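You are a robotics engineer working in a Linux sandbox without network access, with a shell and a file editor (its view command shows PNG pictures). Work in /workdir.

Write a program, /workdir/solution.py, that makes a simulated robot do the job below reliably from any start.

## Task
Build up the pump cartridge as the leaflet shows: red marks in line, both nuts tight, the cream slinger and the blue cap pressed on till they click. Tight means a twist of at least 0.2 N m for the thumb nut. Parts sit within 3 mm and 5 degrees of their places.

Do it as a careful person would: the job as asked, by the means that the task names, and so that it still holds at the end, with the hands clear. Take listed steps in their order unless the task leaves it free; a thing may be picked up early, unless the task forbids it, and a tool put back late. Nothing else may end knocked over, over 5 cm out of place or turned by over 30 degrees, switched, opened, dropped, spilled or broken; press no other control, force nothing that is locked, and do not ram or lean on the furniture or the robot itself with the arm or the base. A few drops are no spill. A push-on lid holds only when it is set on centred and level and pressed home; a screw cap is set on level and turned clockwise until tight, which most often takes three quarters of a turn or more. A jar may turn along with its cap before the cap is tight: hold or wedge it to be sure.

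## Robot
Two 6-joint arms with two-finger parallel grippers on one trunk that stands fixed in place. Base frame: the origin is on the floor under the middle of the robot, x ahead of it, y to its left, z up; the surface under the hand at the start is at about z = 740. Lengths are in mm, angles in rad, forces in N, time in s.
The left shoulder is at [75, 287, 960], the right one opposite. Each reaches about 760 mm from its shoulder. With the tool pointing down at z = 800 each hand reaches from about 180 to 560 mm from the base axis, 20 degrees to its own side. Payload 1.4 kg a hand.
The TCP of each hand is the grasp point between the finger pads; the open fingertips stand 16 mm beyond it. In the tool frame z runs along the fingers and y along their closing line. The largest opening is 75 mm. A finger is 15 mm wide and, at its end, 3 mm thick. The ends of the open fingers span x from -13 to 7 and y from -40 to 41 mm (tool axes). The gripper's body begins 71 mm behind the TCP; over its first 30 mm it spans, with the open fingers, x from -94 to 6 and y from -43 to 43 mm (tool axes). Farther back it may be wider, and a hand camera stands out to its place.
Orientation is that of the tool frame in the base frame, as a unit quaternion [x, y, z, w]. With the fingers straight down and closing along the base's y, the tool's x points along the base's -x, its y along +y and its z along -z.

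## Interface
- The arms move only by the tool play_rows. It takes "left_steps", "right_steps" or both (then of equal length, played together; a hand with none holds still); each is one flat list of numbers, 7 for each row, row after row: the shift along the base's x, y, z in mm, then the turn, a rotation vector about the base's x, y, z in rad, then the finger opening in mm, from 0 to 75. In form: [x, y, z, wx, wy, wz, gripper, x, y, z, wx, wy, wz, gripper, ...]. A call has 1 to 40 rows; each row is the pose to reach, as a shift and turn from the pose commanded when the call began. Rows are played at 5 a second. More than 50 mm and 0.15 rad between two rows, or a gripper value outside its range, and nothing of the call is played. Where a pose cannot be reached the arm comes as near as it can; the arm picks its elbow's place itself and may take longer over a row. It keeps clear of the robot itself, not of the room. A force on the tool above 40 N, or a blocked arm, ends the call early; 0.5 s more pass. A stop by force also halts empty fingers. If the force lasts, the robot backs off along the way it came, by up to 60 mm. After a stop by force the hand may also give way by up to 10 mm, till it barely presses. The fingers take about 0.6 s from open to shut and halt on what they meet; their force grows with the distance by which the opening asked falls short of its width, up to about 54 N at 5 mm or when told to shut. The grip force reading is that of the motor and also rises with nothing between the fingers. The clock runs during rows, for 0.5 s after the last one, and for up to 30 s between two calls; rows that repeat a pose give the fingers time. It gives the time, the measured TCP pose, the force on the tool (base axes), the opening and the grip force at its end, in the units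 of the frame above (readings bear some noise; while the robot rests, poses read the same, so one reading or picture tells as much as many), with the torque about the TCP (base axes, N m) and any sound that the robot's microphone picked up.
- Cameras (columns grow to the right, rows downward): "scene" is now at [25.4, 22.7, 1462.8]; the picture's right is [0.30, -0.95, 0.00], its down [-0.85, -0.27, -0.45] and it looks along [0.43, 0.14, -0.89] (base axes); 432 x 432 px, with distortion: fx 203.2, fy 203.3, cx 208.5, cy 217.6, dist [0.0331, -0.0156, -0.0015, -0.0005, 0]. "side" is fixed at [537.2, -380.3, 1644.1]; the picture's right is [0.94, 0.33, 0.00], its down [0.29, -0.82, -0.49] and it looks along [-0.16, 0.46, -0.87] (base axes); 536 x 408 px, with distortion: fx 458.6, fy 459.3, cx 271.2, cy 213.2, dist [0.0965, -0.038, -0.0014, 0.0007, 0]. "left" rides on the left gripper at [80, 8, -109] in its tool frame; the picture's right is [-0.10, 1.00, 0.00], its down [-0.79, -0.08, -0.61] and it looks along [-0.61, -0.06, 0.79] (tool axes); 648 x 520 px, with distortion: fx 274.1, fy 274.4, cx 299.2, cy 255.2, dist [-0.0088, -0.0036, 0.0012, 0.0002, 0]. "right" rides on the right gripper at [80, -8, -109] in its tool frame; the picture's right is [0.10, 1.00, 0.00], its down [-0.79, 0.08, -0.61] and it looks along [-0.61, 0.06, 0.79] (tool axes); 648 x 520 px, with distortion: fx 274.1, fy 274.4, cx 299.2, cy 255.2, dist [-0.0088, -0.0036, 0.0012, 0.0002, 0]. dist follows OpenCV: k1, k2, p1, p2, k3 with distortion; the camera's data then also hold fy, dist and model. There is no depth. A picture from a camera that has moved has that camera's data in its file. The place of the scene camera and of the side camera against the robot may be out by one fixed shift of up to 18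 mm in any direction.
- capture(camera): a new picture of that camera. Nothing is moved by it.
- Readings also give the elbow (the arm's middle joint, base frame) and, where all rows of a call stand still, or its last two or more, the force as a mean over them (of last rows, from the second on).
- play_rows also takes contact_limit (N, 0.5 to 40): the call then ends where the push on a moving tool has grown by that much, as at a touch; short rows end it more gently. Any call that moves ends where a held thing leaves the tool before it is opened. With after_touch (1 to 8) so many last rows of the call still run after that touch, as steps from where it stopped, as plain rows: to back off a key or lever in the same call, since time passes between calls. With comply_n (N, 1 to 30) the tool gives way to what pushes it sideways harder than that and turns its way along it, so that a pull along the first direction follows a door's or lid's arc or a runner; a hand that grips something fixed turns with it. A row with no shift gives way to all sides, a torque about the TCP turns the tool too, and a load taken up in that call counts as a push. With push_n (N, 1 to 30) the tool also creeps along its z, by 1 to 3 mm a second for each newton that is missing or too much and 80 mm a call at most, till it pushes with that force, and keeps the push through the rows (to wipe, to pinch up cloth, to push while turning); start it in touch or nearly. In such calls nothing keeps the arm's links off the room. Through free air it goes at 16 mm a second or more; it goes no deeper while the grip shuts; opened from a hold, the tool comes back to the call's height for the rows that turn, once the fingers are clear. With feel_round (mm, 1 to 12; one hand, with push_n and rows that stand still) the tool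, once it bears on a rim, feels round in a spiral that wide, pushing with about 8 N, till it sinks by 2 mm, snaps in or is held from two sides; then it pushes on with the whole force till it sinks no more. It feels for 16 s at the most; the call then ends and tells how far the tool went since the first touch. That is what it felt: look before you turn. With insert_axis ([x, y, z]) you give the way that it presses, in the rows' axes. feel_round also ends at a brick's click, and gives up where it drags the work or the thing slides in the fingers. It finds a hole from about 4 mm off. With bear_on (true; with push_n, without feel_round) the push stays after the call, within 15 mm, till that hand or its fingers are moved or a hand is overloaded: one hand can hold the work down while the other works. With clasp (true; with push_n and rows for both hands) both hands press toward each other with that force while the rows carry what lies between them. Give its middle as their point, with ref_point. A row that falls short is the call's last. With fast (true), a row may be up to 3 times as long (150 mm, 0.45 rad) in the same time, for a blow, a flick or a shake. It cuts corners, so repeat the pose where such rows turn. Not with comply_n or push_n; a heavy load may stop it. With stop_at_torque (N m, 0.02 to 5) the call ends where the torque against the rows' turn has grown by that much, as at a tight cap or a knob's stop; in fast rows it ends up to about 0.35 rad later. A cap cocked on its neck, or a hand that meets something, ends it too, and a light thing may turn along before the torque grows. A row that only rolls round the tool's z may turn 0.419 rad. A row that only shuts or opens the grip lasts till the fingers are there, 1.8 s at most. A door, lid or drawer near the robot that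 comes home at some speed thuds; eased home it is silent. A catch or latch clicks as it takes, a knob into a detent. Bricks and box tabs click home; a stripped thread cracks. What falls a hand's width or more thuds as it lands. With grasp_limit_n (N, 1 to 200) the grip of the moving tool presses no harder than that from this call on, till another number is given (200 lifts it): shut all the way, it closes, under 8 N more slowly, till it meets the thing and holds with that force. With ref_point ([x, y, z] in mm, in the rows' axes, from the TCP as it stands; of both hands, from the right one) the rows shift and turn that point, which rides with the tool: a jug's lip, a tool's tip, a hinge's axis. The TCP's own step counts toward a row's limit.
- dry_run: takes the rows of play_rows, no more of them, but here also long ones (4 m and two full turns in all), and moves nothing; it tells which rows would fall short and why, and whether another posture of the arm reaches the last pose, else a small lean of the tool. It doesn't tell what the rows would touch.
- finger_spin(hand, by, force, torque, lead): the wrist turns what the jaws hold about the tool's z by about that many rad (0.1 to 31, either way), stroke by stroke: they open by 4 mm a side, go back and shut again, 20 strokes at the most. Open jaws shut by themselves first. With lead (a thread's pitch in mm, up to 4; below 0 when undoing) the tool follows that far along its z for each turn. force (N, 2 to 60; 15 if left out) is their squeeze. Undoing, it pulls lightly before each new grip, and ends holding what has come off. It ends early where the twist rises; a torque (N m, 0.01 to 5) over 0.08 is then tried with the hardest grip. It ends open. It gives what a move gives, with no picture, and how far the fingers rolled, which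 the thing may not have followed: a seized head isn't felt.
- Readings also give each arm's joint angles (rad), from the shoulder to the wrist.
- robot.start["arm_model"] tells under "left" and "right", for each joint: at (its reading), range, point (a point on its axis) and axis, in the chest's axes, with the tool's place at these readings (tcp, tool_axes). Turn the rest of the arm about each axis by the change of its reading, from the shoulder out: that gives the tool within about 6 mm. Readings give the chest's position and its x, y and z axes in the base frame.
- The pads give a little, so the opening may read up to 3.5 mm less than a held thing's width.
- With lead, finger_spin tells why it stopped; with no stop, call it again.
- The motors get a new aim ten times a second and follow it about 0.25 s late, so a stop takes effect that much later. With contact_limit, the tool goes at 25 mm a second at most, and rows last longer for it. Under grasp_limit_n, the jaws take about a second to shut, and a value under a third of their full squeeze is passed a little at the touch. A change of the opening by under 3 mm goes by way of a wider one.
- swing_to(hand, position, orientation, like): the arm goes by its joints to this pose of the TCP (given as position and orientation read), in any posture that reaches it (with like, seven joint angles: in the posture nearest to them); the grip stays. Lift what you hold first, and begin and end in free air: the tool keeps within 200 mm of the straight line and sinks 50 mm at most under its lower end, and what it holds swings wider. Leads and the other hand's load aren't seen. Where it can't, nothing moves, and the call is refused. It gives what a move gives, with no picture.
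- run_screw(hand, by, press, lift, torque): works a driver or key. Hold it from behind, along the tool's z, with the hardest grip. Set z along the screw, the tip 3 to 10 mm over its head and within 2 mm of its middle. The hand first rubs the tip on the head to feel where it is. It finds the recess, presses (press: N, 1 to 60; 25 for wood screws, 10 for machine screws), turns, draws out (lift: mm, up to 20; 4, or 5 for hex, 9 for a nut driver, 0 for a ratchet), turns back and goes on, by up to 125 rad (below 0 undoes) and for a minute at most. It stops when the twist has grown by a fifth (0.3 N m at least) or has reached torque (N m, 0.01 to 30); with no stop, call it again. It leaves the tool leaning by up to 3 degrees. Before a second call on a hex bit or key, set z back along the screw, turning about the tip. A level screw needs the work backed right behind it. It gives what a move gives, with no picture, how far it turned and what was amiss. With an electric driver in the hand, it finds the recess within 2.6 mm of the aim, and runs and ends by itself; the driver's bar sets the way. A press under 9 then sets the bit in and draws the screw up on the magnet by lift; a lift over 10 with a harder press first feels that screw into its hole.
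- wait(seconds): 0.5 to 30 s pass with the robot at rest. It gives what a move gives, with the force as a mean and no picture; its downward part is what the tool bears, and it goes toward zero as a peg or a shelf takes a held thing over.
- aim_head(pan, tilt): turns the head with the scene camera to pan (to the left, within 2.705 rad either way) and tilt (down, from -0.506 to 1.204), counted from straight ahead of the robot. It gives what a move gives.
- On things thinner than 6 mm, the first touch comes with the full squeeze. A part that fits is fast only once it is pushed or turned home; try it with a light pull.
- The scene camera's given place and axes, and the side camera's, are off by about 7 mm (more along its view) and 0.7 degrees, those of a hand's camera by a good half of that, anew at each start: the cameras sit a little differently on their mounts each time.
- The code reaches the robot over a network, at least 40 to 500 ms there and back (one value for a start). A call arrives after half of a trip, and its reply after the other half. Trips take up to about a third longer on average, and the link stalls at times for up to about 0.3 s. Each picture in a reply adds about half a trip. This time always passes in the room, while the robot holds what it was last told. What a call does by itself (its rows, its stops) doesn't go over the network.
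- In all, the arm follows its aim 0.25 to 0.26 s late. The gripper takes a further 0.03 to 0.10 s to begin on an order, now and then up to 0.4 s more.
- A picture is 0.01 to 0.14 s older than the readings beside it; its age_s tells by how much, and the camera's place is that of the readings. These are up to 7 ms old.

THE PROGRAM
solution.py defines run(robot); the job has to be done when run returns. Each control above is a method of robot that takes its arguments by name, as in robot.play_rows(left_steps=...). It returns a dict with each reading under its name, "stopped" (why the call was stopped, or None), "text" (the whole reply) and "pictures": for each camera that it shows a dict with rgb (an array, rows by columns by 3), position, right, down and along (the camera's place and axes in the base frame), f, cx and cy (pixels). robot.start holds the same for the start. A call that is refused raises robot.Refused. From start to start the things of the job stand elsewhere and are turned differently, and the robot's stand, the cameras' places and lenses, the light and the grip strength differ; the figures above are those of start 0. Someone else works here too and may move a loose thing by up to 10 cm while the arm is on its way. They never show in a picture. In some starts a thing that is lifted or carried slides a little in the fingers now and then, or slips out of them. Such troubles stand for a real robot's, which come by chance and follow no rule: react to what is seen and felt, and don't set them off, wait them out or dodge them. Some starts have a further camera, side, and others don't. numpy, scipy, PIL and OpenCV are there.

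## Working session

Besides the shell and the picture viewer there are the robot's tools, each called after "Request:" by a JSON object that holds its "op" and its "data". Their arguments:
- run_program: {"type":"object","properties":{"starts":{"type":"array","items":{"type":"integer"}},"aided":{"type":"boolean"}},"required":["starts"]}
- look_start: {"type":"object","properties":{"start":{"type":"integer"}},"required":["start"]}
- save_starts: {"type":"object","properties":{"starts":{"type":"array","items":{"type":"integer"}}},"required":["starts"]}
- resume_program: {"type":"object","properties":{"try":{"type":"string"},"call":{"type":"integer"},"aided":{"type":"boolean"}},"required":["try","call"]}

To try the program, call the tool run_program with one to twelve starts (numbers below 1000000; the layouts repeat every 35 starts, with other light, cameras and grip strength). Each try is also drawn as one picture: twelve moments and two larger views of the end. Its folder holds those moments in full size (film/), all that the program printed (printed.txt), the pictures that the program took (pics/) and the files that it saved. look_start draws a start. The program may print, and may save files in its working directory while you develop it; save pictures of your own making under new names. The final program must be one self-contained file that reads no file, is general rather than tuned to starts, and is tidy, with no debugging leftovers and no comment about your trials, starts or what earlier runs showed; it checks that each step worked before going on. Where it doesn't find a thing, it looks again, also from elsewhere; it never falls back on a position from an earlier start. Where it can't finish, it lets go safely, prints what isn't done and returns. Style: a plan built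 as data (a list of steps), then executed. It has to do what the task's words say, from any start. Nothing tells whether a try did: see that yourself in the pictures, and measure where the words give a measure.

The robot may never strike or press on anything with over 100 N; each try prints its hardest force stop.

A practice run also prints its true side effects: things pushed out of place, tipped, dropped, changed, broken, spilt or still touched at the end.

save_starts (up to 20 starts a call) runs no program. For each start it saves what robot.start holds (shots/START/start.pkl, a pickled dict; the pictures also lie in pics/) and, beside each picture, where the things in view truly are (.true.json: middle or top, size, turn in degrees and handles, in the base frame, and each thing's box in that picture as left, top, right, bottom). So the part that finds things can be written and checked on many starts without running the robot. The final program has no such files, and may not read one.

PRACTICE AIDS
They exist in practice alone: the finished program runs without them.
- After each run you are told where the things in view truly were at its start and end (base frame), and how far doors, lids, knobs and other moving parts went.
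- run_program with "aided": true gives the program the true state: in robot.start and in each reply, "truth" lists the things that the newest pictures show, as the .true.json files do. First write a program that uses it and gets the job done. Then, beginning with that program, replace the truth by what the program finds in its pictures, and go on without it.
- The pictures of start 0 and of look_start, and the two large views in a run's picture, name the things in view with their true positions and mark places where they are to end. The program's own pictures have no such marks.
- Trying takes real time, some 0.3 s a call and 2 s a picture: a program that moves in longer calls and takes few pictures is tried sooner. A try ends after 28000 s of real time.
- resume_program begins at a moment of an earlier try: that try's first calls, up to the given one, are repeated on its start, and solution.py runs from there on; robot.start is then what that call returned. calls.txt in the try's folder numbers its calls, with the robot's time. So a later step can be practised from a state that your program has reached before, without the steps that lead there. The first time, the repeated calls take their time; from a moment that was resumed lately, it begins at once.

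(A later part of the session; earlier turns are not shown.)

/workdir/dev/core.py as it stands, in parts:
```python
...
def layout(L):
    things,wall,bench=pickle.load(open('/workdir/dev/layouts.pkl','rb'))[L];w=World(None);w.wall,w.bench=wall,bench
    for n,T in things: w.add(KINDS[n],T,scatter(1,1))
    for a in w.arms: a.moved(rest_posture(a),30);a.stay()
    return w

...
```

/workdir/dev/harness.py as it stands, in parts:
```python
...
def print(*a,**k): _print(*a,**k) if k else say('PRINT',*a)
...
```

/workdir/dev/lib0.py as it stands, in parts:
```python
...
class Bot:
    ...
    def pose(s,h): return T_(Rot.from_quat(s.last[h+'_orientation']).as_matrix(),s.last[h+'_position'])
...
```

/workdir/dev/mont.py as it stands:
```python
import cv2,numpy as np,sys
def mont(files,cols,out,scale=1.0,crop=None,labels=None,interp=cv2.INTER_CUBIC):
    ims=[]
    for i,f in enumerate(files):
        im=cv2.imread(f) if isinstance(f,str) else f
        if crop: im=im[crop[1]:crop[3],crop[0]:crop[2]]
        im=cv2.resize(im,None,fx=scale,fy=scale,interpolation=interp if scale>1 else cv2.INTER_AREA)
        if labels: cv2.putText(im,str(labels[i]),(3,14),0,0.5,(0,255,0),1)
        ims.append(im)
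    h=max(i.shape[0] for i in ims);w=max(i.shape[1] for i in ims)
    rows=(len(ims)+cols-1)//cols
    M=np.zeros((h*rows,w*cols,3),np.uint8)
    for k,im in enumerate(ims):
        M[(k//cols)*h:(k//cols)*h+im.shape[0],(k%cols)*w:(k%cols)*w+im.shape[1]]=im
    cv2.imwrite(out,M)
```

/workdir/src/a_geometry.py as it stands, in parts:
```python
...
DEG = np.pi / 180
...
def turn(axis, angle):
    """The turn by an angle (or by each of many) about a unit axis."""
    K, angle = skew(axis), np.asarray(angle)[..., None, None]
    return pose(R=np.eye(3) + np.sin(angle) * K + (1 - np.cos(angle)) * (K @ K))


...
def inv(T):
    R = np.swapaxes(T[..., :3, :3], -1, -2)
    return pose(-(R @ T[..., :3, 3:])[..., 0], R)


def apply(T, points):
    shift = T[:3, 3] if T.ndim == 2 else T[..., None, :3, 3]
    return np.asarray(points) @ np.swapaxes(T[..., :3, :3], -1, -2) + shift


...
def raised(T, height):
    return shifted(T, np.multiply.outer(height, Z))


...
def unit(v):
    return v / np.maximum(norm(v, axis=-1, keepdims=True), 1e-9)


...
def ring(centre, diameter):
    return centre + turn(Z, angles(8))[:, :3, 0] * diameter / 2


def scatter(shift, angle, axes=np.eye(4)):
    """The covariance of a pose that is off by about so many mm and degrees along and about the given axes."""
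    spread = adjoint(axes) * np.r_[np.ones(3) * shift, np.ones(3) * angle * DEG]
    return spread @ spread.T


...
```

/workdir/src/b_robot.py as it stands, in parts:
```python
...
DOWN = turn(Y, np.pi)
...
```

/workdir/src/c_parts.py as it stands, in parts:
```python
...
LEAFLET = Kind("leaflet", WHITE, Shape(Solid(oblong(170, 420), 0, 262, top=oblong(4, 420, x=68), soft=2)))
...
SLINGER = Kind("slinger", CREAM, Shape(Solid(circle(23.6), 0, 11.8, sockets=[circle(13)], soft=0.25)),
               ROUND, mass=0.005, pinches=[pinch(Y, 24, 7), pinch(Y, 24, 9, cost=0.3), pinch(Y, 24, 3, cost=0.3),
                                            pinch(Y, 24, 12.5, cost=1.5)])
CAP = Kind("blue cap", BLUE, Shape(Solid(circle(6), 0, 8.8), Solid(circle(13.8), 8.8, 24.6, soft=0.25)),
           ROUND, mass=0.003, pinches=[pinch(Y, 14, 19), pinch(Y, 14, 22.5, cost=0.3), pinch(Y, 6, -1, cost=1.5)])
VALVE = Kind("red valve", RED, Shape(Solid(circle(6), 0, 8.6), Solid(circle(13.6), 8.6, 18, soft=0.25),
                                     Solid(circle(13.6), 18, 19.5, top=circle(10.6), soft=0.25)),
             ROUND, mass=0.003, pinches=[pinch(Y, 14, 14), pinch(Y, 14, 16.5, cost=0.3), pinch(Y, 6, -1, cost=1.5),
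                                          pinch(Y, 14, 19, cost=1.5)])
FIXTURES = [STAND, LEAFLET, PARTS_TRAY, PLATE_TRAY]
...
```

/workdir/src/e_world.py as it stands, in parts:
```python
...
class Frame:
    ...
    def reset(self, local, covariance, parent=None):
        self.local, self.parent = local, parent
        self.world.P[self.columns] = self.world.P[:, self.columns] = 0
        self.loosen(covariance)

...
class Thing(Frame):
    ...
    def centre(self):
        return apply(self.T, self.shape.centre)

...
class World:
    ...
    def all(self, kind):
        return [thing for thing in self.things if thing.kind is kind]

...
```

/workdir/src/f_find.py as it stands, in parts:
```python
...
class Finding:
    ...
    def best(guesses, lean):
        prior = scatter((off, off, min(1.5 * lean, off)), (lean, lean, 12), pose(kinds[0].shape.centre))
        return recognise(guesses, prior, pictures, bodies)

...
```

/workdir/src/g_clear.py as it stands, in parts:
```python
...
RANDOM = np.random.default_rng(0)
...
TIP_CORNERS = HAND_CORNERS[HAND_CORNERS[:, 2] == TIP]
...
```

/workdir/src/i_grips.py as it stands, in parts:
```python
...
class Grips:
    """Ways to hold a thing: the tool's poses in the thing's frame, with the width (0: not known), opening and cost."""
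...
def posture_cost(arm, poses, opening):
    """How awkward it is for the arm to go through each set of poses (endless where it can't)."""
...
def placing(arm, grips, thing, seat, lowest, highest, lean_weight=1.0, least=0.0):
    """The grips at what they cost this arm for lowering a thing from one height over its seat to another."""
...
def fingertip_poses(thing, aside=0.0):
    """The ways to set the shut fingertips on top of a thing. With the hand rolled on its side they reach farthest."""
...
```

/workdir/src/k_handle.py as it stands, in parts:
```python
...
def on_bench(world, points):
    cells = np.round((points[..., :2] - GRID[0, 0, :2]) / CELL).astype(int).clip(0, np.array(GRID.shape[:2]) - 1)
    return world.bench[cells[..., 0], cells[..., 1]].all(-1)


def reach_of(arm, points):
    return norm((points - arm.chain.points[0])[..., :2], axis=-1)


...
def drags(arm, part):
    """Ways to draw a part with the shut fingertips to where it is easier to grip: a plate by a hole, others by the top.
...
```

View /workdir/runs/047_start381/film.png

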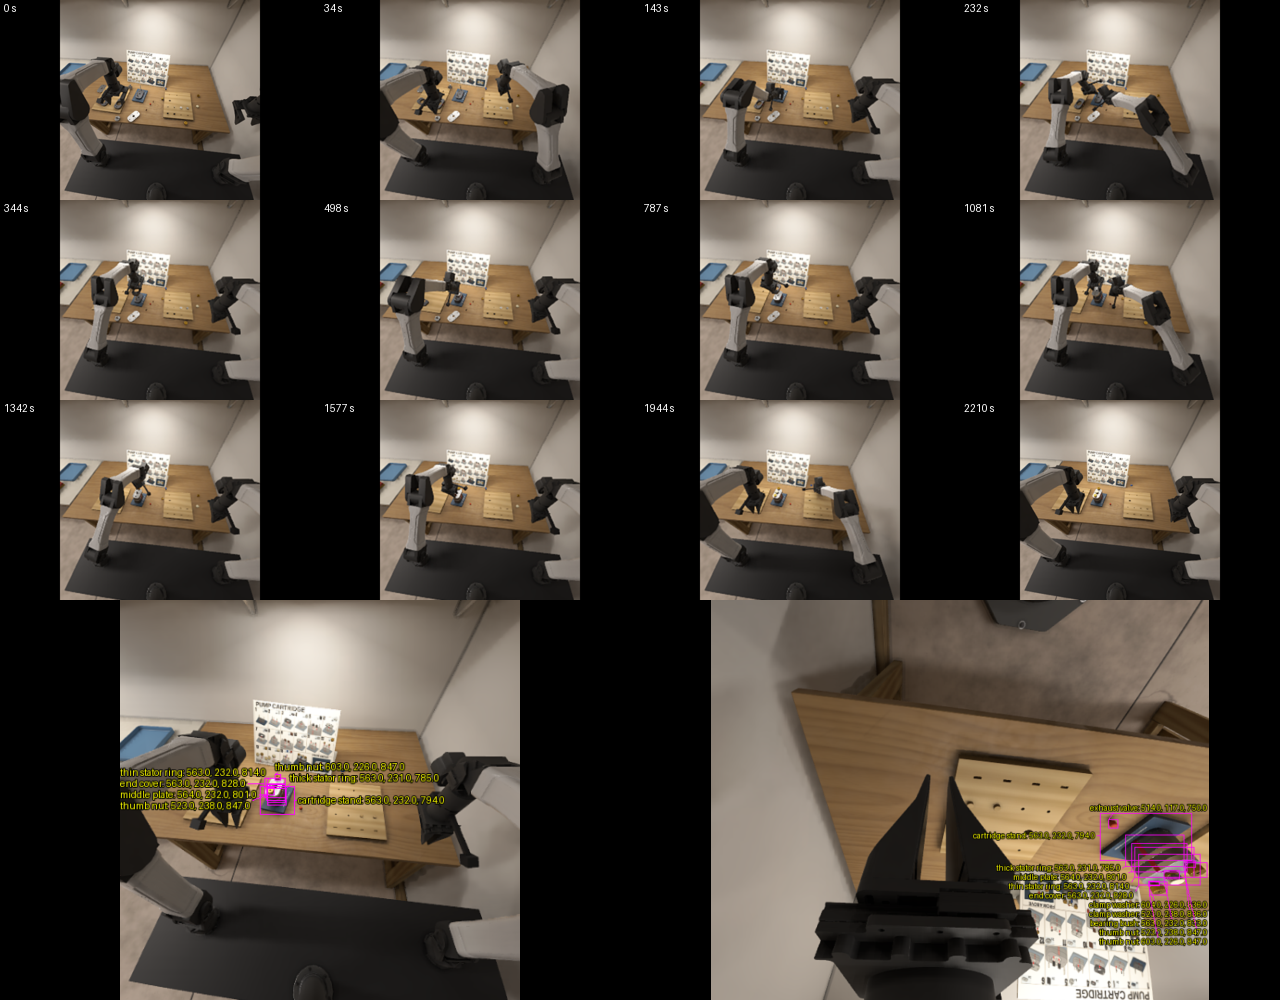

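```bash
cd /workdir; cat src/i_grips.py; cd dev; cat > t87.py <<'EOF'
from core import *
w=layout(31)
for t in w.things:
    if t.kind in (CAP,VALVE,SLINGER,LEAFLET): print(t.kind.name,t.centre,[round(reach_of(a,t.centre)) for a in w.arms])
print(w.right.chain.points, w.right.chain.limits if hasattr(w.right.chain,'limits') else vars(w.right.chain).keys())
for L in range(35):
    w=layout(L)
    print(L,[(t.kind.name,round(min(reach_of(a,t.centre) for a in w.arms))) for t in w.things if t.kind not in FIXTURES and min(reach_of(a,t.centre) for a in w.arms)>630])
EOF
python t87.py
```

```text
# ---------------------------------------------------------------- choosing grips

STANDOFF = 45.0
LEAST_GAP = 1.0
LEANS = np.r_[angles(48), -np.array([41, 48, 49.5, 51, 54, 55.5, 57.5]) * DEG]  # finest for the farthest reach


@dataclass
class Grips:
    """Ways to hold a thing: the tool's poses in the thing's frame, with the width (0: not known), opening and cost."""

    G: np.ndarray
    width: np.ndarray
    opening: np.ndarray
    cost: np.ndarray

    def __getitem__(self, k):
        return Grips(self.G[k], self.width[k], self.opening[k], self.cost[k])

    def best(self, count=1):
        order = np.argsort(self.cost)[:count]
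        return self[order[np.isfinite(self.cost[order])]]

    def turned(self, kind):
        """The same grips on each side of the thing that is alike."""
        count = len(kind.symmetries)
        return Grips((kind.symmetries[:, None] @ self.G).reshape(-1, 4, 4),
                     *(np.tile(values, count) for values in (self.width, self.opening, self.cost)))

    def __len__(self):
        return len(self.cost)


def pad_depth(points):
    """How far points in the tool's frame lie inside the fingers' outline, seen along the closing line."""
    x, z = points[..., 0], points[..., 2]
    return np.minimum.reduce([TIP - z, 7 - x, 0.76 * (x - np.interp(z, CUTS[0], CUTS[1]))])


@lru_cache(None)
def grips_of(kind):
    """Each pinch at each lean. It costs more where the pads only just reach the part or clear the rest of it."""
    found = []
    for across, width, middle, cost in kind.pinches:
        along = X if across[2] else -Z
        square = pose(middle, np.c_[np.cross(across, along), across, along])
        G = (square @ turn(Z, angles(2))[:, None] @ turn(Y, LEANS) @ pose(-PAD)).reshape(-1, 4, 4)
        points = apply(inv(G), kind.shape.cloud)
        shut, clear, wide = (hand_distance(points, width + least, width + most).min(1)
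                             for least, most in ((0, 6), (6, 7), (0, 16)))
        depth = np.where(np.abs(points[..., 1]) > width / 2 - 1, pad_depth(points), 0).max(1)
        opening = np.minimum(width + np.where(wide > -0.5, 16, 7), WIDEST)
        costs = cost + 1.5 * np.maximum(2.4 - clear, 0) + np.maximum(3.5 - depth, 0)
        found += [(G[k], width, opening[k], costs[k]) for k in np.flatnonzero(shut > -0.5)]
    return Grips(*(np.array(column, float) for column in zip(*found))).turned(kind)


def posture_cost(arm, poses, opening):
    """How awkward it is for the arm to go through each set of poses (endless where it can't)."""
    cost, far_links = np.zeros(len(opening)), link_balls(arm.world.other(arm), RAISED_POSTURE)
    for T in poses:
        some = np.flatnonzero(np.isfinite(cost))
        q = arm.inverse(T[some])
        room = arm.room(q)
        able = room > 0.03
        cost[some[~able]] = np.inf
        some, q = some[able], q[able]
        gap = np.minimum(arm_gap(arm, q, opening[some]), ball_gap(hand_balls(arm, q, 40), far_links) - 45)
        awkward = 3 * np.maximum(0.25 - room[able], 0) + np.where(gap > 0, np.maximum(10 - gap, 0) / 20, np.inf)
        cost[some] = np.maximum(cost[some], awkward)
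    return cost


def gap_cost(gap, least=LEAST_GAP):
    return np.where(gap > least, 0.1 * np.maximum(4.5 - gap, 0) ** 2, np.inf)


def miss_cost(world, tools):
    """The cost of gripping much as the fingers did when they missed."""
    scale = np.array([0.5, 0.5, 0.5, 25])
    return sum(2 * np.exp(-(((tools - T) / scale) ** 2).sum((1, 2))) for T in world.misses)


def picking(arm, thing, T):
    """The grips of a thing that lies at T, at what they cost this arm. For a low one the fingertips go on the floor."""
    grips, bodies = grips_of(thing.kind), arm.world.obstacles(thing)
    tools, opening = T @ grips.G, grips.opening.copy()
    floor = floor_under(apply(T, [thing.shape.centre]), bodies)
    pads, tips = (apply(tools, points)[..., 2].min(1) - floor for points in ([PAD], spread(TIP_CORNERS, opening)))
    lift = np.clip(0.5 - tips, 0, 6.5) * (pads > 1)
    tools = raised(tools, lift)
    back, lean = tools @ pose(-thing.kind.standoff * Z), np.pi - tilt_of(tools)
    cost = grips.cost + 0.3 * lift + np.where(lean < 1.3, 0.3 * lean, np.inf)
    some = np.flatnonzero(np.isfinite(cost))
    cost[some] += posture_cost(arm, [tools[some], back[some], raised(tools[some], 30)], opening[some])
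    some = np.flatnonzero(np.isfinite(cost))
    some = some[hand_gap(back[some], opening[some], opening[some], bodies) > 4]
    gap = np.zeros(len(cost))
    gap[some] = hand_gap(tools[some], grips.width[some], opening[some], bodies)
    tight = some[gap[some] < LEAST_GAP]
    opening[tight], cost[tight] = grips.width[tight] + 7, cost[tight] + 0.6
    gap[tight] = hand_gap(tools[tight], grips.width[tight], opening[tight], bodies)
    eyes, centre = apply(back, [arm.chain.mount[:3, 3]])[:, 0], apply(T, thing.shape.centre)
    unseen = np.any([shape.hides(apply(inv(B), eyes), apply(inv(B), centre), -0.5) for shape, B in bodies], axis=0)
    cost += gap_cost(gap) + miss_cost(arm.world, tools) + 1.5 * unseen
    return Grips(inv(T) @ raised(tools, -np.minimum(lift, 1.5)), grips.width, opening, cost)


def hold_cost(kind, G, opening):
    """How poorly fingers that close from this opening at each of these poses would hold a part."""
    points, normals = kind.shape.skin
    local = apply(inv(G), points).astype(np.float32)
    y, depth = local[..., 1], pad_depth(local)
    cost = gap_cost(hand_distance(local, opening[:, None], opening[:, None]).min(1) + 1)
    for margin in (0, 3, 6):
        between_pads, touches = (depth > margin) & (np.abs(y) < opening[:, None] / 2), []
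        for side in (1, -1):
            out = np.where(between_pads, side * y, -99)
            share = np.exp(2.5 * (out - out.max(1, keepdims=True)))
            share /= share.sum(1, keepdims=True)
            on_flat = np.clip(((share * depth).sum(1, keepdims=True) - margin - 1) / 2, 0, 1)
            touches.append((share @ points, unit((1 - on_flat) * (share @ normals) + on_flat * side * G[:, :3, 1])))
        (one, facing), (other, opposite) = touches
        line = unit(one - other + 1e-3)
        wedge, skewed = norm(facing + opposite, axis=1), norm(line - (facing - opposite) / 2, axis=1)
        swing = kind.mass * norm(np.cross(kind.shape.centre - one, line), axis=1) / 25
        cost += np.where(between_pads.any(1), np.minimum(3 * wedge ** 2 + 2 * skewed ** 2 + swing ** 2, 3), 3)
    return cost


def improvised(arm, thing):
    """Grips of any slant, bred from random ones, for a part too far off or too hemmed in for the usual grips."""
    points, normals = thing.shape.skin
    outward, count = thing.centre - arm.chain.points[0], 30000
    traits = RANDOM.uniform((-0.9, 0, -1.2, 0, 0, 0, 12), (0.9, 1.15, 1.2, 0, 0, 0, WIDEST), (count, 7))
    traits[:, 6] = np.minimum(traits[:, 6], 2 * thing.shape.radius + 12)
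    bodies, kept, costs = arm.world.obstacles(thing), traits[:0], np.zeros(0)

    def tools(traits):
        yaw, lean, roll = traits[:, :3].T
        return (pose(traits[:, 3:6]) @ turn(Z, np.arctan2(outward[1], outward[0]) + yaw) @ turn(Y, -lean) @ DOWN
                @ turn(Z, roll) @ pose(-PAD))

    touched, across = RANDOM.integers(len(points), size=count), tools(traits)[:, :3, 1]
    facing = (normals[touched] @ thing.T[:3, :3].T * across).sum(1)
    traits[:, 3:6] = apply(thing.T, points[touched]) - (np.sign(facing) * (traits[:, 6] / 2 - 5))[:, None] * across
    traits = traits[np.abs(facing) > 0.7]
    for stray in np.linspace(1.8, 0.3, 14):
        traits = traits[np.isfinite(posture_cost(arm, [tools(traits)], traits[:, 6]))][:3000]
        traits = traits[hand_gap(tools(traits), traits[:, 6], traits[:, 6], [thing.body], 1) > 0][:500]
        T, opening = tools(traits), traits[:, 6]
        gap = hand_gap(T, opening - 12, opening, bodies)
        cost = np.minimum(gap_cost(gap), 3 + np.abs(gap - LEAST_GAP) / 2)
        cost += hold_cost(thing.kind, inv(thing.T) @ T, opening)
        cost += posture_cost(arm, [T, T @ pose(-STANDOFF * Z), raised(T, 30)], opening) + miss_cost(arm.world, T)
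        order = np.argsort(np.r_[costs, cost])[:25]
        kept, costs = np.r_[kept, traits][order], np.r_[costs, cost][order]
        traits = np.repeat(kept, 16, 0)
        traits = traits + stray * RANDOM.normal(0, (0.07, 0.04, 0.09, 2, 2, 1.2, 2), traits.shape)
        traits[:, 6] = np.clip(traits[:, 6], 12, WIDEST)
    return Grips(inv(thing.T) @ tools(kept), np.zeros(len(kept)), kept[:, 6], np.where(costs < 9, costs, np.inf))


def lean_cost(tools, weight=1.0):
    lean = np.pi - tilt_of(tools)
    return np.where(lean < 1.6, weight * lean * (1 + lean) + 7 * np.maximum(lean - 0.95, 0), np.inf)


@lru_cache(None)
def standing_cost(kind):
    """What it costs to stand a part upright on the bare table, from each of its grips."""
    grips = grips_of(kind)
    gap = hand_gap(grips.G, grips.width, np.minimum(grips.width + 5, WIDEST), [], floor=0)
    return on_any_side(lean_cost(grips.G) + gap_cost(gap), kind)


def placing(arm, grips, thing, seat, lowest, highest, lean_weight=1.0, least=0.0):
    """The grips at what they cost this arm for lowering a thing from one height over its seat to another."""
    tools, opening = seat @ grips.G, np.minimum(grips.width + 5, WIDEST)
    cost = grips.cost + lean_cost(tools, lean_weight)
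    some = np.flatnonzero(np.isfinite(cost))
    cost[some] += posture_cost(arm, [raised(tools[some], h) for h in (lowest, highest)], opening[some])
    gap, bodies = np.where(np.isfinite(cost), 5.0, least), arm.world.obstacles(thing)
    for height in lowest + np.array([0, 7, 15, 28, 45]):
        some = np.flatnonzero(gap > least)
        there = hand_gap(raised(tools[some], height), grips.width[some], opening[some], bodies)
        gap[some] = np.minimum(gap[some], there)
    return Grips(grips.G, grips.width, grips.opening, cost + gap_cost(gap, least))


def fingertip_poses(thing, aside=0.0):
    """The ways to set the shut fingertips on top of a thing. With the hand rolled on its side they reach farthest."""
    leans, rolls = np.arange(0, 70, 3) * DEG, angles(16)
    turns = turn(Z, angles(24))[:, None, None] @ turn(Y, -leans)[:, None] @ DOWN @ turn(Z, rolls)
    turns = turns.reshape(-1, 4, 4)
    corners = apply(turns, TIP_CORNERS[:, :3])
    lowest = softmax(-corners[..., 2:], axis=1)
    top = np.r_[thing.centre[:2], apply(thing.T, thing.shape.corners)[:, 2].max()]
    tools = pose(top + aside - (lowest * corners).sum(1)) @ turns
    return Grips(inv(thing.T) @ tools, *np.zeros((2, len(turns))), 3 * np.abs(turns[:, 2, 1]))


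def on_any_side(costs, kind):
    """The costs of a kind's grips when the thing may be put down with any of its like sides forward."""
    count = len(kind.symmetries)
    return np.tile(costs.reshape(count, -1).min(0), count)


@dataclass
class Meeting:
    """Where one hand passes a thing to the other: the giver's posture and the taker's grip."""

    cost: float
    q: np.ndarray = None
    grip: Grips = None


def meeting(giver, held, wanted, count):
    """The best way to pass a thing from the giver's grip into one of the wanted grips of the other hand."""
    taker = giver.world.other(giver)
    tools, opening = inv(held.G) @ wanted.G, np.minimum(wanted.width + 12, wanted.opening)
    bulk = HAND_BALLS[HAND_BALLS[:, 2] < -30]
    own = spread(bulk, held.width + 12), bulk[:, 3]
    some = np.flatnonzero(np.isfinite(wanted.cost))
    some = some[ball_gap((apply(tools[some], spread(bulk, opening[some])), bulk[:, 3]), own) > 5]
    some = some[np.argsort(wanted.cost[some] + tools[some, 2, 2])][:400]
    fingers = [(gripper(round(width)), pose()) for width in (held.width, min(held.width + 8, WIDEST))]
    gap = np.minimum.reduce([hand_gap(T, wanted.width[some], opening[some], fingers, floor=-np.inf)
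                             for T in (tools[some], pose(10 * Z) @ tools[some], tools[some] @ pose(-10 * Z))])
    cost = wanted.cost[some] + 2 * gap_cost(gap - 0.5)
    keep = np.argsort(cost)[:min(60, np.isfinite(cost).sum())]
    if len(keep) == 0:
        return Meeting(np.inf)
    pick = RANDOM.choice(keep, count)
    some, cost = some[pick], cost[pick]
    side = giver.chain.side
    yaw, pitch, spin = RANDOM.uniform((-110, -10, -180), (10, 100, 180), (count, 3)).T * DEG
    place = RANDOM.uniform((330, -110, 830), (480, 110, 990), (count, 3))
    T = pose(place) @ turn(Z, side * yaw) @ turn(Y, -pitch) @ DOWN @ turn(Z, spin)
    pairs = [(T, T @ tools[some]), (T @ pose(-STANDOFF * Z), T @ tools[some] @ pose(-STANDOFF * Z))]
    cost = cost + (place[:, 2] - 830) / 150
    for one, other in pairs:
        able = np.flatnonzero(np.isfinite(cost))
        q, p = giver.inverse(one[able]), taker.inverse(other[able])
        room = np.minimum(giver.room(q), taker.room(p))
        cost[able] += np.where(room > 0.06, 2 * np.maximum(0.3 - room, 0), np.inf)
        able, q, p = able[room > 0.06], q[room > 0.06], p[room > 0.06]
        gaps = [mutual_gap(giver, q, taker, p, False)]
        for arm, posture in ((giver, q), (taker, p)):
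            gaps += [arm_gap(arm, posture, 40), body_gap(hand_balls(arm, posture, 40), arm.world.obstacles()) - 25]
        cost[able[np.minimum.reduce(gaps) < 5]] = np.inf
    k = cost.argmin()
    grip = Grips(wanted.G[some[k]], wanted.width[some[k]], opening[some[k]], cost[k])
    return Meeting(cost[k], giver.inverse(T[k]), grip)


def stroke(arm, nut):
    """The longest clockwise turn that the arm can give a nut in one grip: its worth, that grip and the angle."""
    grips = placing(arm, grips_of(NUT), nut, nut.T, 0, 30, 3)
    cost = np.where(grips.width > 20, grips.cost, np.inf).reshape(ROUND, -1)
    q = arm.inverse(nut.T @ grips.G).reshape(ROUND, -1, 6)
    worst, best = cost, (-np.inf, None, 0)
    step_cost = np.where(norm(q - np.roll(q, 1, 0), axis=2) < 0.7, np.roll(cost, 1, 0), np.inf)
    for count in range(1, ROUND // 2):
        worst = np.maximum(worst, np.roll(step_cost, count - 1, 0))
        best = max(best, (3 * np.log(count) - worst.min(), grips[worst.argmin()], angles(ROUND)[count]),
                   key=lambda option: option[0])
    return best
leaflet [846.92 197.39 871.  ] [794, 931]
slinger [ 533.95 -296.54  745.9 ] [762, 474]
blue cap [702.24 -15.26 752.3 ] [715, 703]
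red valve [511.71 114.09 749.75] [488, 613]
[[  60. -300.  919.]
 [  80. -300.  960.]
 [  80. -300. 1224.]
 [  20. -300. 1469.]
 [  20. -300. 1543.]
 [  20. -300. 1543.]] dict_keys(['side', 'points', 'axes', 'tool', 'mount'])
0 []
1 []
2 []
3 [('tall rotor', 644), ('short vane', 689), ('middle plate', 646)]
4 [('middle plate', 723), ('tall rotor', 631)]
5 []
6 [('blue cap', 633), ('red valve', 715)]
7 [('middle plate', 646), ('thumb nut', 668), ('red valve', 674)]
8 []
9 [('red valve', 661)]
10 [('short rotor', 651)]
11 [('bearing bush', 631), ('slinger', 655)]
12 []
13 []
14 [('thumb nut', 682), ('blue cap', 689), ('short vane', 689)]
15 [('tall rotor', 686), ('thumb nut', 703), ('slinger', 695), ('middle plate', 636)]
16 [('thin stator ring', 679)]
17 []
18 [('thin stator ring', 641), ('thumb nut', 637)]
19 [('tall rotor', 659), ('blue cap', 633), ('red valve', 654)]
20 []
21 [('blue cap', 654)]
22 [('red valve', 659), ('middle plate', 656)]
23 [('middle plate', 666), ('short rotor', 721), ('bearing bush', 657), ('thumb nut', 687), ('slinger', 698), ('blue cap', 671)]
24 []
25 []
26 []
27 [('thin stator ring', 667), ('short rotor', 632)]
28 []
29 [('short rotor', 632), ('thumb nut', 655)]
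30 []
31 [('middle plate', 687), ('tall rotor', 637), ('blue cap', 703)]
32 []
33 []
34 []
```

```bash
cd /workdir; cat src/b_robot.py; sed -n 1,50p src/h_hands.py; sed -n 94,204p src/h_hands.py
```

```text
# ---------------------------------------------------------------- the robot's build

TABLE = 740.0
CLEAR_HEIGHT = TABLE + 135
TIP = 16.0
PAD = np.array([0.8, 0, TIP - 4])
DOWN = turn(Y, np.pi)
WIDEST = 75.0
CAMERA = np.array([80.0, 7.8, -109.0])
CAMERA_BOX = [(70, -118), (91, -102), (107, -122), (86, -138)]
MID_POSTURE = np.array([0.4, 0.5, 1.5, 0.9, 1.57, 0.0])

# Cuts through a finger: z, its back and front along x, its inside and outside along y from the half opening.
FINGER = [(TIP, -5.4, 7, -0.1, 2.85), (-10.8, -28.5, 7, 0.6, 7.65), (-35, -50.2, 7, 2.25, 17.5), (-54, -90, 7, 4, 25),
          (-66, -94, 7, 4, 25)]
GRIPPER_BODY = [Solid(oblong(102, 86, x=-43), -101, -64), Solid(circle(62, x=-44), -190, -101)]
BASE_PLATE = Shape(Solid(oblong(336, 886), 790, 860)), pose()
WALL = Shape(Solid(oblong(2400, 400, y=-200), 700, 1700))


def finger(side, opening):
    """The solids of one finger, from its tip up."""
    cuts = [(z, oblong(front - back, outside - inside, 0, (front + back) / 2, side * (opening + inside + outside) / 2))
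            for z, back, front, inside, outside in FINGER]
    return [Solid(low, z0, z1, top=high, soft=0.05) for (z1, high), (z0, low) in zip(cuts, cuts[1:])]


@lru_cache(64)
def gripper(opening):
    return Shape(*finger(1, opening), *finger(-1, opening), *GRIPPER_BODY)


class Fingertips(Shape):
    """The fingers' ends as the hand's own camera sees them: dark shapes with nothing but an outline."""

    def __init__(self, opening):
        super().__init__(*finger(1, opening)[:2], *finger(-1, opening)[:2])
        for solid in self.solids:
            solid.sharp[:] = False

    def edges(self, eye):
        edges = super().edges(eye)
        return edges[(edges[:, 6] % 4 == SIDE) | (edges[:, 2] == TIP)]


class Chain:
    """The joints of one arm as it is built. Every method takes one posture or pose, or a stack of them."""

    RANGE = np.array([[-2.583, 3.019], [-1.536, 2.059], [0.035, 3.054], [-1.536, 1.536], [0.035, 3.107],
                      [-2.059, 2.059]])

    def __init__(self, side):
        self.side = side
        self.points = np.array([[x, side * 300, z] for x, z in
                                ((60, 919), (80, 960), (80, 1224), (20, 1469), (20, 1543), (20, 1543))], float)
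        self.axes = np.array([-side * Z, Y, Y, Y, -side * X, Y])
        self.tool = pose((64, side * 133.7, 1543)) @ turn(X, side * np.pi / 2)
        along = unit(np.array([-0.6094, -side * 0.0597, 0.7906]))
        right = unit(np.cross(along, Z))
        self.mount = pose(CAMERA * (1, side, 1), np.c_[right, np.cross(along, right), along])

    def frames(self, q):
        """The tool's pose, and a point on each joint's axis with that axis."""
        T, points, axes = pose(np.zeros(np.shape(q)[:-1] + (3,))), [], []
        for k, (point, axis) in enumerate(zip(self.points, self.axes)):
            points.append(T[..., :3, :3] @ point + T[..., :3, 3])
            axes.append(T[..., :3, :3] @ axis)
            joint = turn(axis, q[..., k])
            joint[..., :3, 3] = point - joint[..., :3, :3] @ point
            T = T @ joint
        return T @ self.tool, np.stack(points, -2), np.stack(axes, -2)

    def forward(self, q):
        return self.frames(q)[0]

    def inverse(self, T):
        """The posture for a pose of the tool; not a number where the arm is too short."""
        s, x, z = self.side, T[..., :3, 0], T[..., :3, 2]
        wrist = T[..., :3, 3] - 166.3 * z - 44 * x - (60, s * 300, 960)
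        out = unit(wrist * (1, 1, 0))
        across = np.cross(Z, out)
        pitch = np.arctan2((z * out).sum(-1), z[..., 2]) % (2 * np.pi)
        u, v = (wrist * out).sum(-1) - 20 - 74 * np.sin(pitch), wrist[..., 2] - 74 * np.cos(pitch)
        upper, fore = 264, np.hypot(60, 245)
        cos = (u * u + v * v - upper ** 2 - fore ** 2) / (2 * upper * fore)
        bend = np.arccos(np.where(np.abs(cos) < 0.99, cos, np.nan))
        shoulder = np.arctan2(u, v) - np.arctan2(fore * np.sin(bend), upper + fore * cos)
        elbow = bend + np.arctan2(60, 245)
        level = out * np.cos(pitch)[..., None] - Z * np.sin(pitch)[..., None]
        return np.stack([-s * np.arctan2(out[..., 1], out[..., 0]), shoulder, elbow, pitch - shoulder - elbow,
                         np.arccos(np.clip(-s * (z * across).sum(-1), -1, 1)),
                         np.arctan2(-s * (np.cross(level, x) * z).sum(-1), (level * x).sum(-1))], -1)

    def room(self, q):
        """How far a posture is from the nearest end of a joint's travel, or from a straight elbow or wrist."""
        ends = np.minimum(q - self.RANGE[:, 0], self.RANGE[:, 1] - q).min(-1)
        return np.nan_to_num(np.minimum.reduce([ends, q[..., 2] - 0.38, 1.35 - np.abs(q[..., 4] - np.pi / 2)]), nan=-1)

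    def jacobian(self, q):
        """How the tool shifts and turns, in the base's axes, with each joint."""
        T, points, axes = self.frames(q)
        return np.swapaxes(np.concatenate([np.cross(axes, T[..., None, :3, 3] - points), axes], -1), -1, -2)

    def weight(self, q, held=None):
        """The torque (N m) that the arm's own weight and that of a held thing put on each joint."""
        T, points, axes = self.frames(q)
        p = np.moveaxis(points, -2, 0)
        masses = [(1, 1.47, (p[1] + p[2]) / 2), (2, 0.98, (p[2] + p[3]) / 2), (3, 0.47, 0.2 * p[3] + 0.8 * p[4]),
                  (5, 1.1, p[4] + T[..., :3, :3] @ (6, 0, 67))]
        if held:
            masses.append((5, held.kind.mass, T[..., :3, :] @ held.local @ (*held.shape.centre, 1)))
        lever = sum(mass * (centre[..., None, :] - points) * (np.arange(6) <= joint)[:, None]
                    for joint, mass, centre in masses)
        return (lever[..., 0] * axes[..., 1] - lever[..., 1] * axes[..., 0]) * 9.81e-3


# ---------------------------------------------------------------- moving the arms

STIFFNESS = np.array([80.0, 80, 80, 12, 10, 10])  # N m for each rad that a joint is held off its aim
FRICTION = np.array([4, 9, -13, 9, 5, 6]) * 1e-3  # how far an aim may lead its joint before that moves
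NO_GRASP_LIMIT = 200
SHOULDER = np.eye(6)[1]
SHAKE = np.outer(np.r_[np.linspace(2.6, 0.9, 10) * (-1) ** np.arange(10), 0, 0], FRICTION)


class Trouble(Exception):
    """Something did not go as planned."""


class Stopped(Trouble):
    """A move ended early."""


class Hand(Arm):
    """An arm that can be moved. `goal` is the posture it was last sent to."""

    def __init__(self, world, name):
        super().__init__(world, name)
        self.goal, self.command, self.asked, self.width = self.q, pose(), WIDEST, 0.0
        self.bias, self.push, self.way_back, self.firm, self.gentle = np.zeros(6), np.zeros(6), [], True, False

    def read(self, reply):
        """Take in a reply. The tool's pose is given more finely than the joints, so it sharpens them."""
        q = np.delete(reply[self.name + "_joint angles"], 2)
        T = self.chain.forward(q)
        R = Rotation.from_quat(reply[self.name + "_orientation"]).as_matrix()
        weights = np.repeat([1 / 0.08, 1 / 0.0008], 3)
        rest = np.r_[reply[self.name + "_position"] - T[:3, 3], rotvec(R @ T[:3, :3].T)] * weights
        J = self.chain.jacobian(q) * weights[:, None]
        self.moved(q + np.linalg.solve(J.T @ J + np.eye(6) / 0.0005 ** 2, J.T @ rest), reply[self.name + "_opening"])
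        self.force, self.torque = (np.array(reply[self.name + key]) for key in ("_force", "_wrist_torque"))

    def stay(self):
        """Take the pose that the arm has come to as the commanded one."""
        self.goal, self.command = self.q, self.chain.forward(self.q)
        self.bias, self.push = np.zeros(6), np.zeros(6)

    def aim(self, q):
        """The pose that the soft joints must be told so that they come to q, bear their load and push as wanted."""
        load = self.chain.weight(q, self.held) - self.chain.weight(q)
        push = np.einsum("...i,...ij->...j", self.push * np.repeat([1e-3, 1], 3), self.chain.jacobian(q))
        T = self.chain.forward(np.clip(q + (push - load) / STIFFNESS, *(Chain.RANGE + (0.01, -0.01)).T))
        return pose(T[..., :3, 3] + self.bias[:3], rot(self.bias[3:]) @ T[..., :3, :3])

    def straight(self, *poses, pace=25.0):
        """Rows that take the tool along straight lines through the poses."""
        corners = [self.forward(self.goal), *poses]
        q = self.inverse(np.concatenate([between(A, B, np.linspace(0, 1, 7)) for A, B in pairwise(corners)]))
        if self.room(q).min() < -0.02:
            raise Trouble(f"the {self.name} arm cannot go straight there")
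        self.world.other(self).give_way(q)
        return self.paced(q, pace)

    def line(self, *poses, pace=25.0, opening=None):
        self.play(self.straight(*poses, pace=pace), opening)

    def lift(self, height):
        """Go straight up or, where the arm is too short for that, by the shoulder alone."""
        try:
            rows = self.straight(raised(self.forward(self.goal), height), pace=8)
        except Trouble:
            rows = self.paced([self.goal, self.goal + SHOULDER * height / self.chain.jacobian(self.goal)[2, 1]], 8)
        self.play(rows)

    def shake(self, rows, opening=None):
        """Play rows, then shake the joints free of their friction."""
        self.play([*rows, *(rows[-1] + SHAKE)], opening)

    def settle(self, rows, opening=None):
        """Play and shake in free air, and note how far from their aim the joints come to rest."""
        self.shake(rows, opening)
        J = self.chain.jacobian(self.q)
        off, usual = J @ (self.goal - self.q), np.repeat([1.2, 0.006], 3)
        self.bias = self.bias + np.clip(off - 0.75 * np.clip(off, -usual, usual), -4 * usual, 4 * usual)

    def way_to(self, q, opening=None):
        """Rows through free air to a posture. The other arm makes way if it has to."""
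        other = self.world.other(self)
        for posture in [other.goal] + [rest_posture(other), RAISED_POSTURE] * (not other.held):
            if mutual_gap(self, q, other, posture, not other.held) > (-5 if other.held else 5):
                other.withdraw(posture)
                path = route(self, self.goal, q, max(self.opening, opening or 0))
                if path is not None:
                    return self.paced(path, 36 if self.held else 46)
        raise Trouble(f"the {self.name} arm has no free way")

    def travel(self, q, opening=None):
        self.play([*self.way_to(q, opening), q], opening)

    def withdraw(self, q=None):
        """Go to a posture of rest, or raise the arm high where that one is taken or barred."""
        q = rest_posture(self) if q is None else q
        if norm(q - self.goal) > 0.1:
            is_free = q is RAISED_POSTURE or free_gap(self, q, self.opening) > 0
            path = route(self, self.goal, q, self.opening) if is_free else None
            if path is None and q is RAISED_POSTURE:
                raise Trouble(f"the {self.name} arm is hemmed in")
            self.withdraw(RAISED_POSTURE) if path is None else self.play(self.paced(path, 46))

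    def give_way(self, postures):
        """Withdraw the empty hand if the other arm would come too near it in one of these postures."""
        for q in (rest_posture(self), RAISED_POSTURE):
            if not self.held and mutual_gap(self.world.other(self), postures, self, self.goal, False).min() < -5:
                self.withdraw(q)

    def back_off(self):
        """Leave a tight place, straight up or backwards, whichever way has more room."""
        self.goal, self.push, way_back, self.way_back = self.q, np.zeros(6), self.way_back, []
        if len(way_back):
            self.play(way_back)
        world, T = self.world, self.T
        if free_gap(self, self.q, self.opening) > 15:
            return
        over_stand = world.things and norm(world.stand.centre - T[:3, 3]) < 110
        height = max(CLEAR_HEIGHT + 20 - T[2, 3], 20) if over_stand else 40
        ends = raised(T, height), T @ pose(-(20 if self.held else 50) * Z)
        ways = [between(T, end, np.linspace(0, 1, 7)) for end in ends]
        ways = [way for way in ways if self.room(self.inverse(way)).min() > -0.02][:1 if self.held else 2]
        bodies = [*world.bodies(self.held), world.other(self).body]
        if ways:
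            self.line(max(ways, key=lambda way: hand_gap(way, self.opening, self.opening, bodies).sum())[-1], pace=8)
        else:
            self.lift(height)

    def make_room(self, point):
        """Withdraw if the empty hand is near a place where the other one is to work."""
        if not self.held and norm(self.T[:3, 3] - point) < 230:
            self.withdraw()

    def grip(self, opening):
        """Move the fingers alone, and give them time."""
        self.play([self.goal] * 4, opening)

    def shut(self, force=NO_GRASP_LIMIT):
        """Shut the fingers, to press no harder than the force till they are opened or shut anew."""
        limit = {"grasp_limit_n": force} if self.gentle or force < NO_GRASP_LIMIT else {}
        self.gentle = force < NO_GRASP_LIMIT
        self.play([self.goal] * (20 if self.gentle else 6), 0, **limit)

    def look(self):
        reply = self.world.robot.capture(camera=self.name)
        self.world.listen(reply)
        picture = Picture(reply["pictures"][self.name])
        picture.arm, picture.postures = self, [(arm.q, arm.opening) for arm in self.world.arms]
        self.world.place(picture, self)
        return picture

    def look_at(self, points, elevation, **wishes):
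        """Go where the camera sees the points, and take a picture; None where there is no such place."""
        for q in viewpoints(self, points, elevation, **wishes)[:4]:
            path = route(self, self.goal, q, self.opening)
            if path is not None:
                self.play([*self.paced(path, 46), q, q])
                return self.look()
        return None
```

```bash
cd /workdir/dev; cat > t88.py <<'EOF'
from core import *
w=layout(31);c=w.all(CAP)[0]
arm=w.right
for x in (750,760,770,780):
  T=pose((x,-69,747))@turn(Z,-169*DEG)@turn(Y,75*DEG)@pose(-CAP.shape.centre)
  T=raised(T,740-apply(T,CAP.shape.corners)[:,2].min())
  c.reset(T,scatter(1,1));print(c.centre,reach_of(arm,c.centre),on_bench(w,ring(c.centre,140)))
  outward=unit((c.centre-arm.chain.points[0])*(1,1,0))
  g=fingertip_poses(c,4*outward);tools=c.T@g.G
  pc=posture_cost(arm,[raised(tools,-4),raised(tools,30)],np.full(len(g),5.))
  print(' posture ok',np.isfinite(pc).sum(),'start',len(placing(arm,g,c,c.T,-4,30).best(150)))
  t=time.time();print(' drags',sum(len(g.best())>0 for g,_ in drags(arm,c)),time.time()-t)
  # fine sampling
  N=200000;yaw,lean,roll=RANDOM.uniform((-.5,.8,-2.05),(.5,1.5,2.05),(N,3)).T
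  turns=turn(Z,np.arctan2(outward[1],outward[0])+yaw)@turn(Y,-lean)@DOWN@turn(Z,roll)
  corners=apply(turns,TIP_CORNERS[:,:3]);lowest=softmax(-corners[...,2:],axis=1)
  top=np.r_[c.centre[:2],apply(c.T,c.shape.corners)[:,2].max()]
  tools=pose(top+4*outward-(lowest*corners).sum(1))@turns
  g=Grips(inv(c.T)@tools,*np.zeros((3,N)));r=placing(arm,g,c,c.T,-4,30);k=np.isfinite(r.cost)
  print(' fine',k.sum(),[(v[k].min()/DEG,v[k].max()/DEG) for v in (yaw,lean,np.abs(roll))] if k.any() else '')
EOF
python t88.py
```

```text
bash:  2653 Killed                     python t88.py
```

```bash
cd /workdir/dev; sed -i 's/N=200000/N=8000/' t88.py; python t88.py
```

```text
[750.   -69.   747.57] 727.640708042094 True
 posture ok 142 start 31
 drags 24 7.841846704483032
 fine 343 [(np.float64(-28.55817775708165), np.float64(28.432767369925987)), (np.float64(48.02248975738767), np.float64(64.26748691162186)), (np.float64(48.1282616074047), np.float64(106.29629629049685))]
[760.   -69.   747.57] 737.1302462930144 True
 posture ok 90 start 13
 drags 24 7.318509101867676
 fine 166 [(np.float64(-28.47828997407165), np.float64(28.60578359837225)), (np.float64(53.92700314842671), np.float64(65.1960157502437)), (np.float64(48.259848050391966), np.float64(100.98498549813615))]
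[770.   -69.   747.57] 746.6331093649678 True
 posture ok 42 start 4
 drags 18 6.516020059585571
 fine 65 [(np.float64(-23.822792224624337), np.float64(28.60085090357671)), (np.float64(58.407396734389074), np.float64(67.38618908860852)), (np.float64(55.934128361206746), np.float64(97.64469789631273))]
[780.   -69.   747.57] 756.1487948810076 True
 posture ok 8 start 0
 drags 0 0.10700583457946777
 fine 2 [(np.float64(13.032187500297027), np.float64(23.570054979060995)), (np.float64(67.65082260066006), np.float64(68.19061089691367)), (np.float64(64.444368445399), np.float64(76.87070106520888))]
```

```bash
cd /workdir; sed -n 625,690p runs/047_start381/calls.txt | awk '{printf "%s:%s:%s  ", $1,$2-p,substr($4,1,4); p=$2}'; cp solution.py /workdir/dev/solution_47.py; cp /tmp/solution_42.py dev/; cat > solution.py <<'EOF'
def run(robot):
    print(robot.start['right_position'], robot.start['right_orientation'], robot.start['right_opening'], robot.start['right_joint angles'])
    for c in ('right','scene'):
        r=robot.capture(camera=c)
        print([t for t in r['truth'] if 'cap' in t['name']])
EOF
```

```text
625:1771.6:capt  626:4.3:play  627:0.2:capt  628:4.1:play  629:2.1:play  630:1.9:play  631:16.3:play  632:4.1:play  633:1.9:play  634:1.1:play  635:1.7:play  636:2.3:play  637:5:play  638:8:play  639:0.2:capt  640:4.3:play  641:0.2:capt  642:4:play  643:2.1:play  644:1.9:play  645:8.1:play  646:0.1:capt  647:4.1:play  648:4.7:play  649:0.2:capt  650:0.3:capt  651:4.8:play  652:3.3:play  653:3.3:play  654:3.3:play  655:2.7:play  656:1.1:play  657:1.7:play  658:1.9:play  659:0.2:capt  660:0.4:capt  661:5.5:play  662:7.3:play  663:0.2:capt  664:2.6:play  665:3.4:play  666:4:play  667:0.2:capt  668:2.5:play  669:0.2:capt  670:3:play  671:0.2:capt  672:3.8:play  673:0.2:capt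  674:2:play  675:0.2:capt  676:2.8:play  677:0.2:capt  678:10.8:play  679:0.2:capt  680:4.5:play  681:0.2:capt  682:4.2:play  683:4.7:play  684:1.7:play  685:2.3:play  686:3.8:play  687:3.8:play  688:0.2:capt  689:4.2:play  690:0.2:capt  
```

Request:
{"op": "resume_program", "data": {"try": "047_start381", "call": 682, "aided": true}}

```text
start 381: the program ran to its end; ended at 1936 s after 2 calls; force stops 0; side effects: none; picture: runs/048_start381/film.png
truly, at the start (base frame, mm): cartridge stand middle [606.0, 229.0, 794.0], turned -9.0 degrees; thick stator ring middle [483.0, 385.0, 766.0], turned -12.0 degrees; middle plate middle [659.0, 637.0, 745.0], turned -7.0 degrees; thin stator ring middle [490.0, 543.0, 763.0], turned -113.0 degrees; end cover middle [384.0, 238.0, 746.0], turned 143.0 degrees; tall rotor middle [695.0, 348.0, 764.0], turned -13.0 degrees; short rotor middle [350.0, 363.0, 762.0], turned 82.0 degrees; long vane middle [431.0, -40.0, 760.0], turned -90.0 degrees; short vane middle [455.0, 144.0, 748.0], turned -23.0 degrees; dowel pin middle [496.0, -40.0, 759.0], turned -90.0 degrees; clamp washer middle [496.0, -150.0, 764.0], turned -90.0 degrees; long vane middle [431.0, -95.0, 760.0], turned -90.0 degrees; short vane middle [548.0, 96.0, 748.0], turned -5.0 degrees; dowel pin middle [496.0, -95.0, 759.0], turned -90.0 degrees; clamp washer middle [496.0, -205.0, 764.0], turned -90.0 degrees; bearing bush middle [652.0, -319.0, 748.0], turned 126.0 degrees
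truly, at the end (base frame, mm): cartridge stand middle [563.0, 232.0, 794.0], turned -9.0 degrees; thick stator ring middle [563.0, 231.0, 785.0], turned -8.0 degrees; middle plate middle [564.0, 232.0, 801.0], turned -9.0 degrees; thin stator ring middle [563.0, 232.0, 814.0], turned -8.0 degrees; end cover middle [563.0, 232.0, 828.0], turned -8.0 degrees; tall rotor middle [563.0, 232.0, 789.0], turned -8.0 degrees; short rotor middle [562.0, 232.0, 828.0], turned -8.0 degrees; long vane middle [547.0, 235.0, 785.0], turned -8.0 degrees; short vane middle [578.0, 230.0, 814.0], turned -8.0 degrees; dowel pin middle [592.0, 244.0, 775.0], turned -54.0 degrees; clamp washer middle [604.0, 226.0, 836.0], turned -32.0 degrees; long vane middle [579.0, 230.0, 785.0], turned -8.0 degrees; short vane middle [547.0, 234.0, 814.0], turned -8.0 degrees; dowel pin middle [538.0, 253.0, 775.0], turned 172.0 degrees; clamp washer middle [523.0, 238.0, 836.0], turned -14.0 degrees; bearing bush middle [563.0, 232.0, 833.0], turned -100.0 degrees
[721.1, -94.9, 749.0] [0.632, 0.65, 0.242, 0.346] 12.5 [0.328, 1.368, 0.0, 0.85, 0.113, 1.941, 1.712]
[]
[]
```

```bash
cd /workdir; cp dev/solution_47.py solution.py; ls runs/048*/pics | tail
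```

```text
740_right.json
740_right.png
741_scene.json
741_scene.png
```

View /workdir/runs/048_start381/pics/740_right.png

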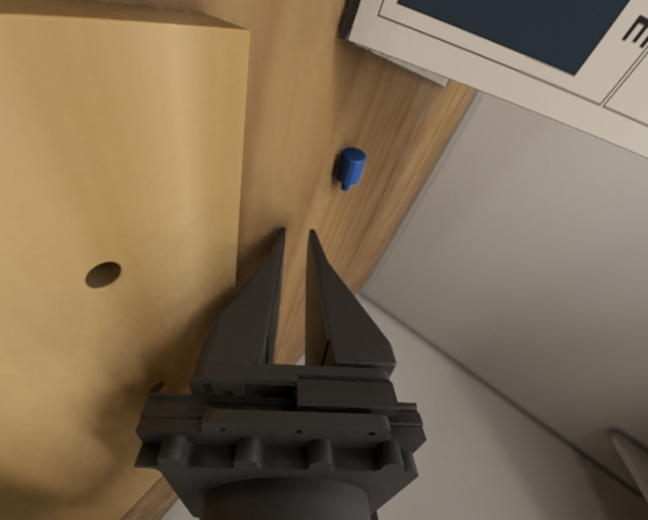

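```bash
cd /workdir; python - <<'EOF'
import cv2,numpy as np
from scipy.spatial.transform import Rotation as R
print(R.from_quat([0.632,0.65,0.242,0.346]).as_matrix().round(2))
t=[]
for s in range(374,386):
    im=cv2.imread(f'runs/047_start{s}/film.png')[600:,700:1220].copy()
    cv2.putText(im,str(s),(15,25),0,.8,(0,255,255),2);t.append(im)
cv2.imwrite('v/b.png',np.vstack([np.hstack(t[i:i+4]) for i in range(0,12,4)]))
EOF
```

```text
[[ 0.04  0.65  0.76]
 [ 0.99  0.08 -0.12]
 [-0.14  0.75 -0.64]]
```

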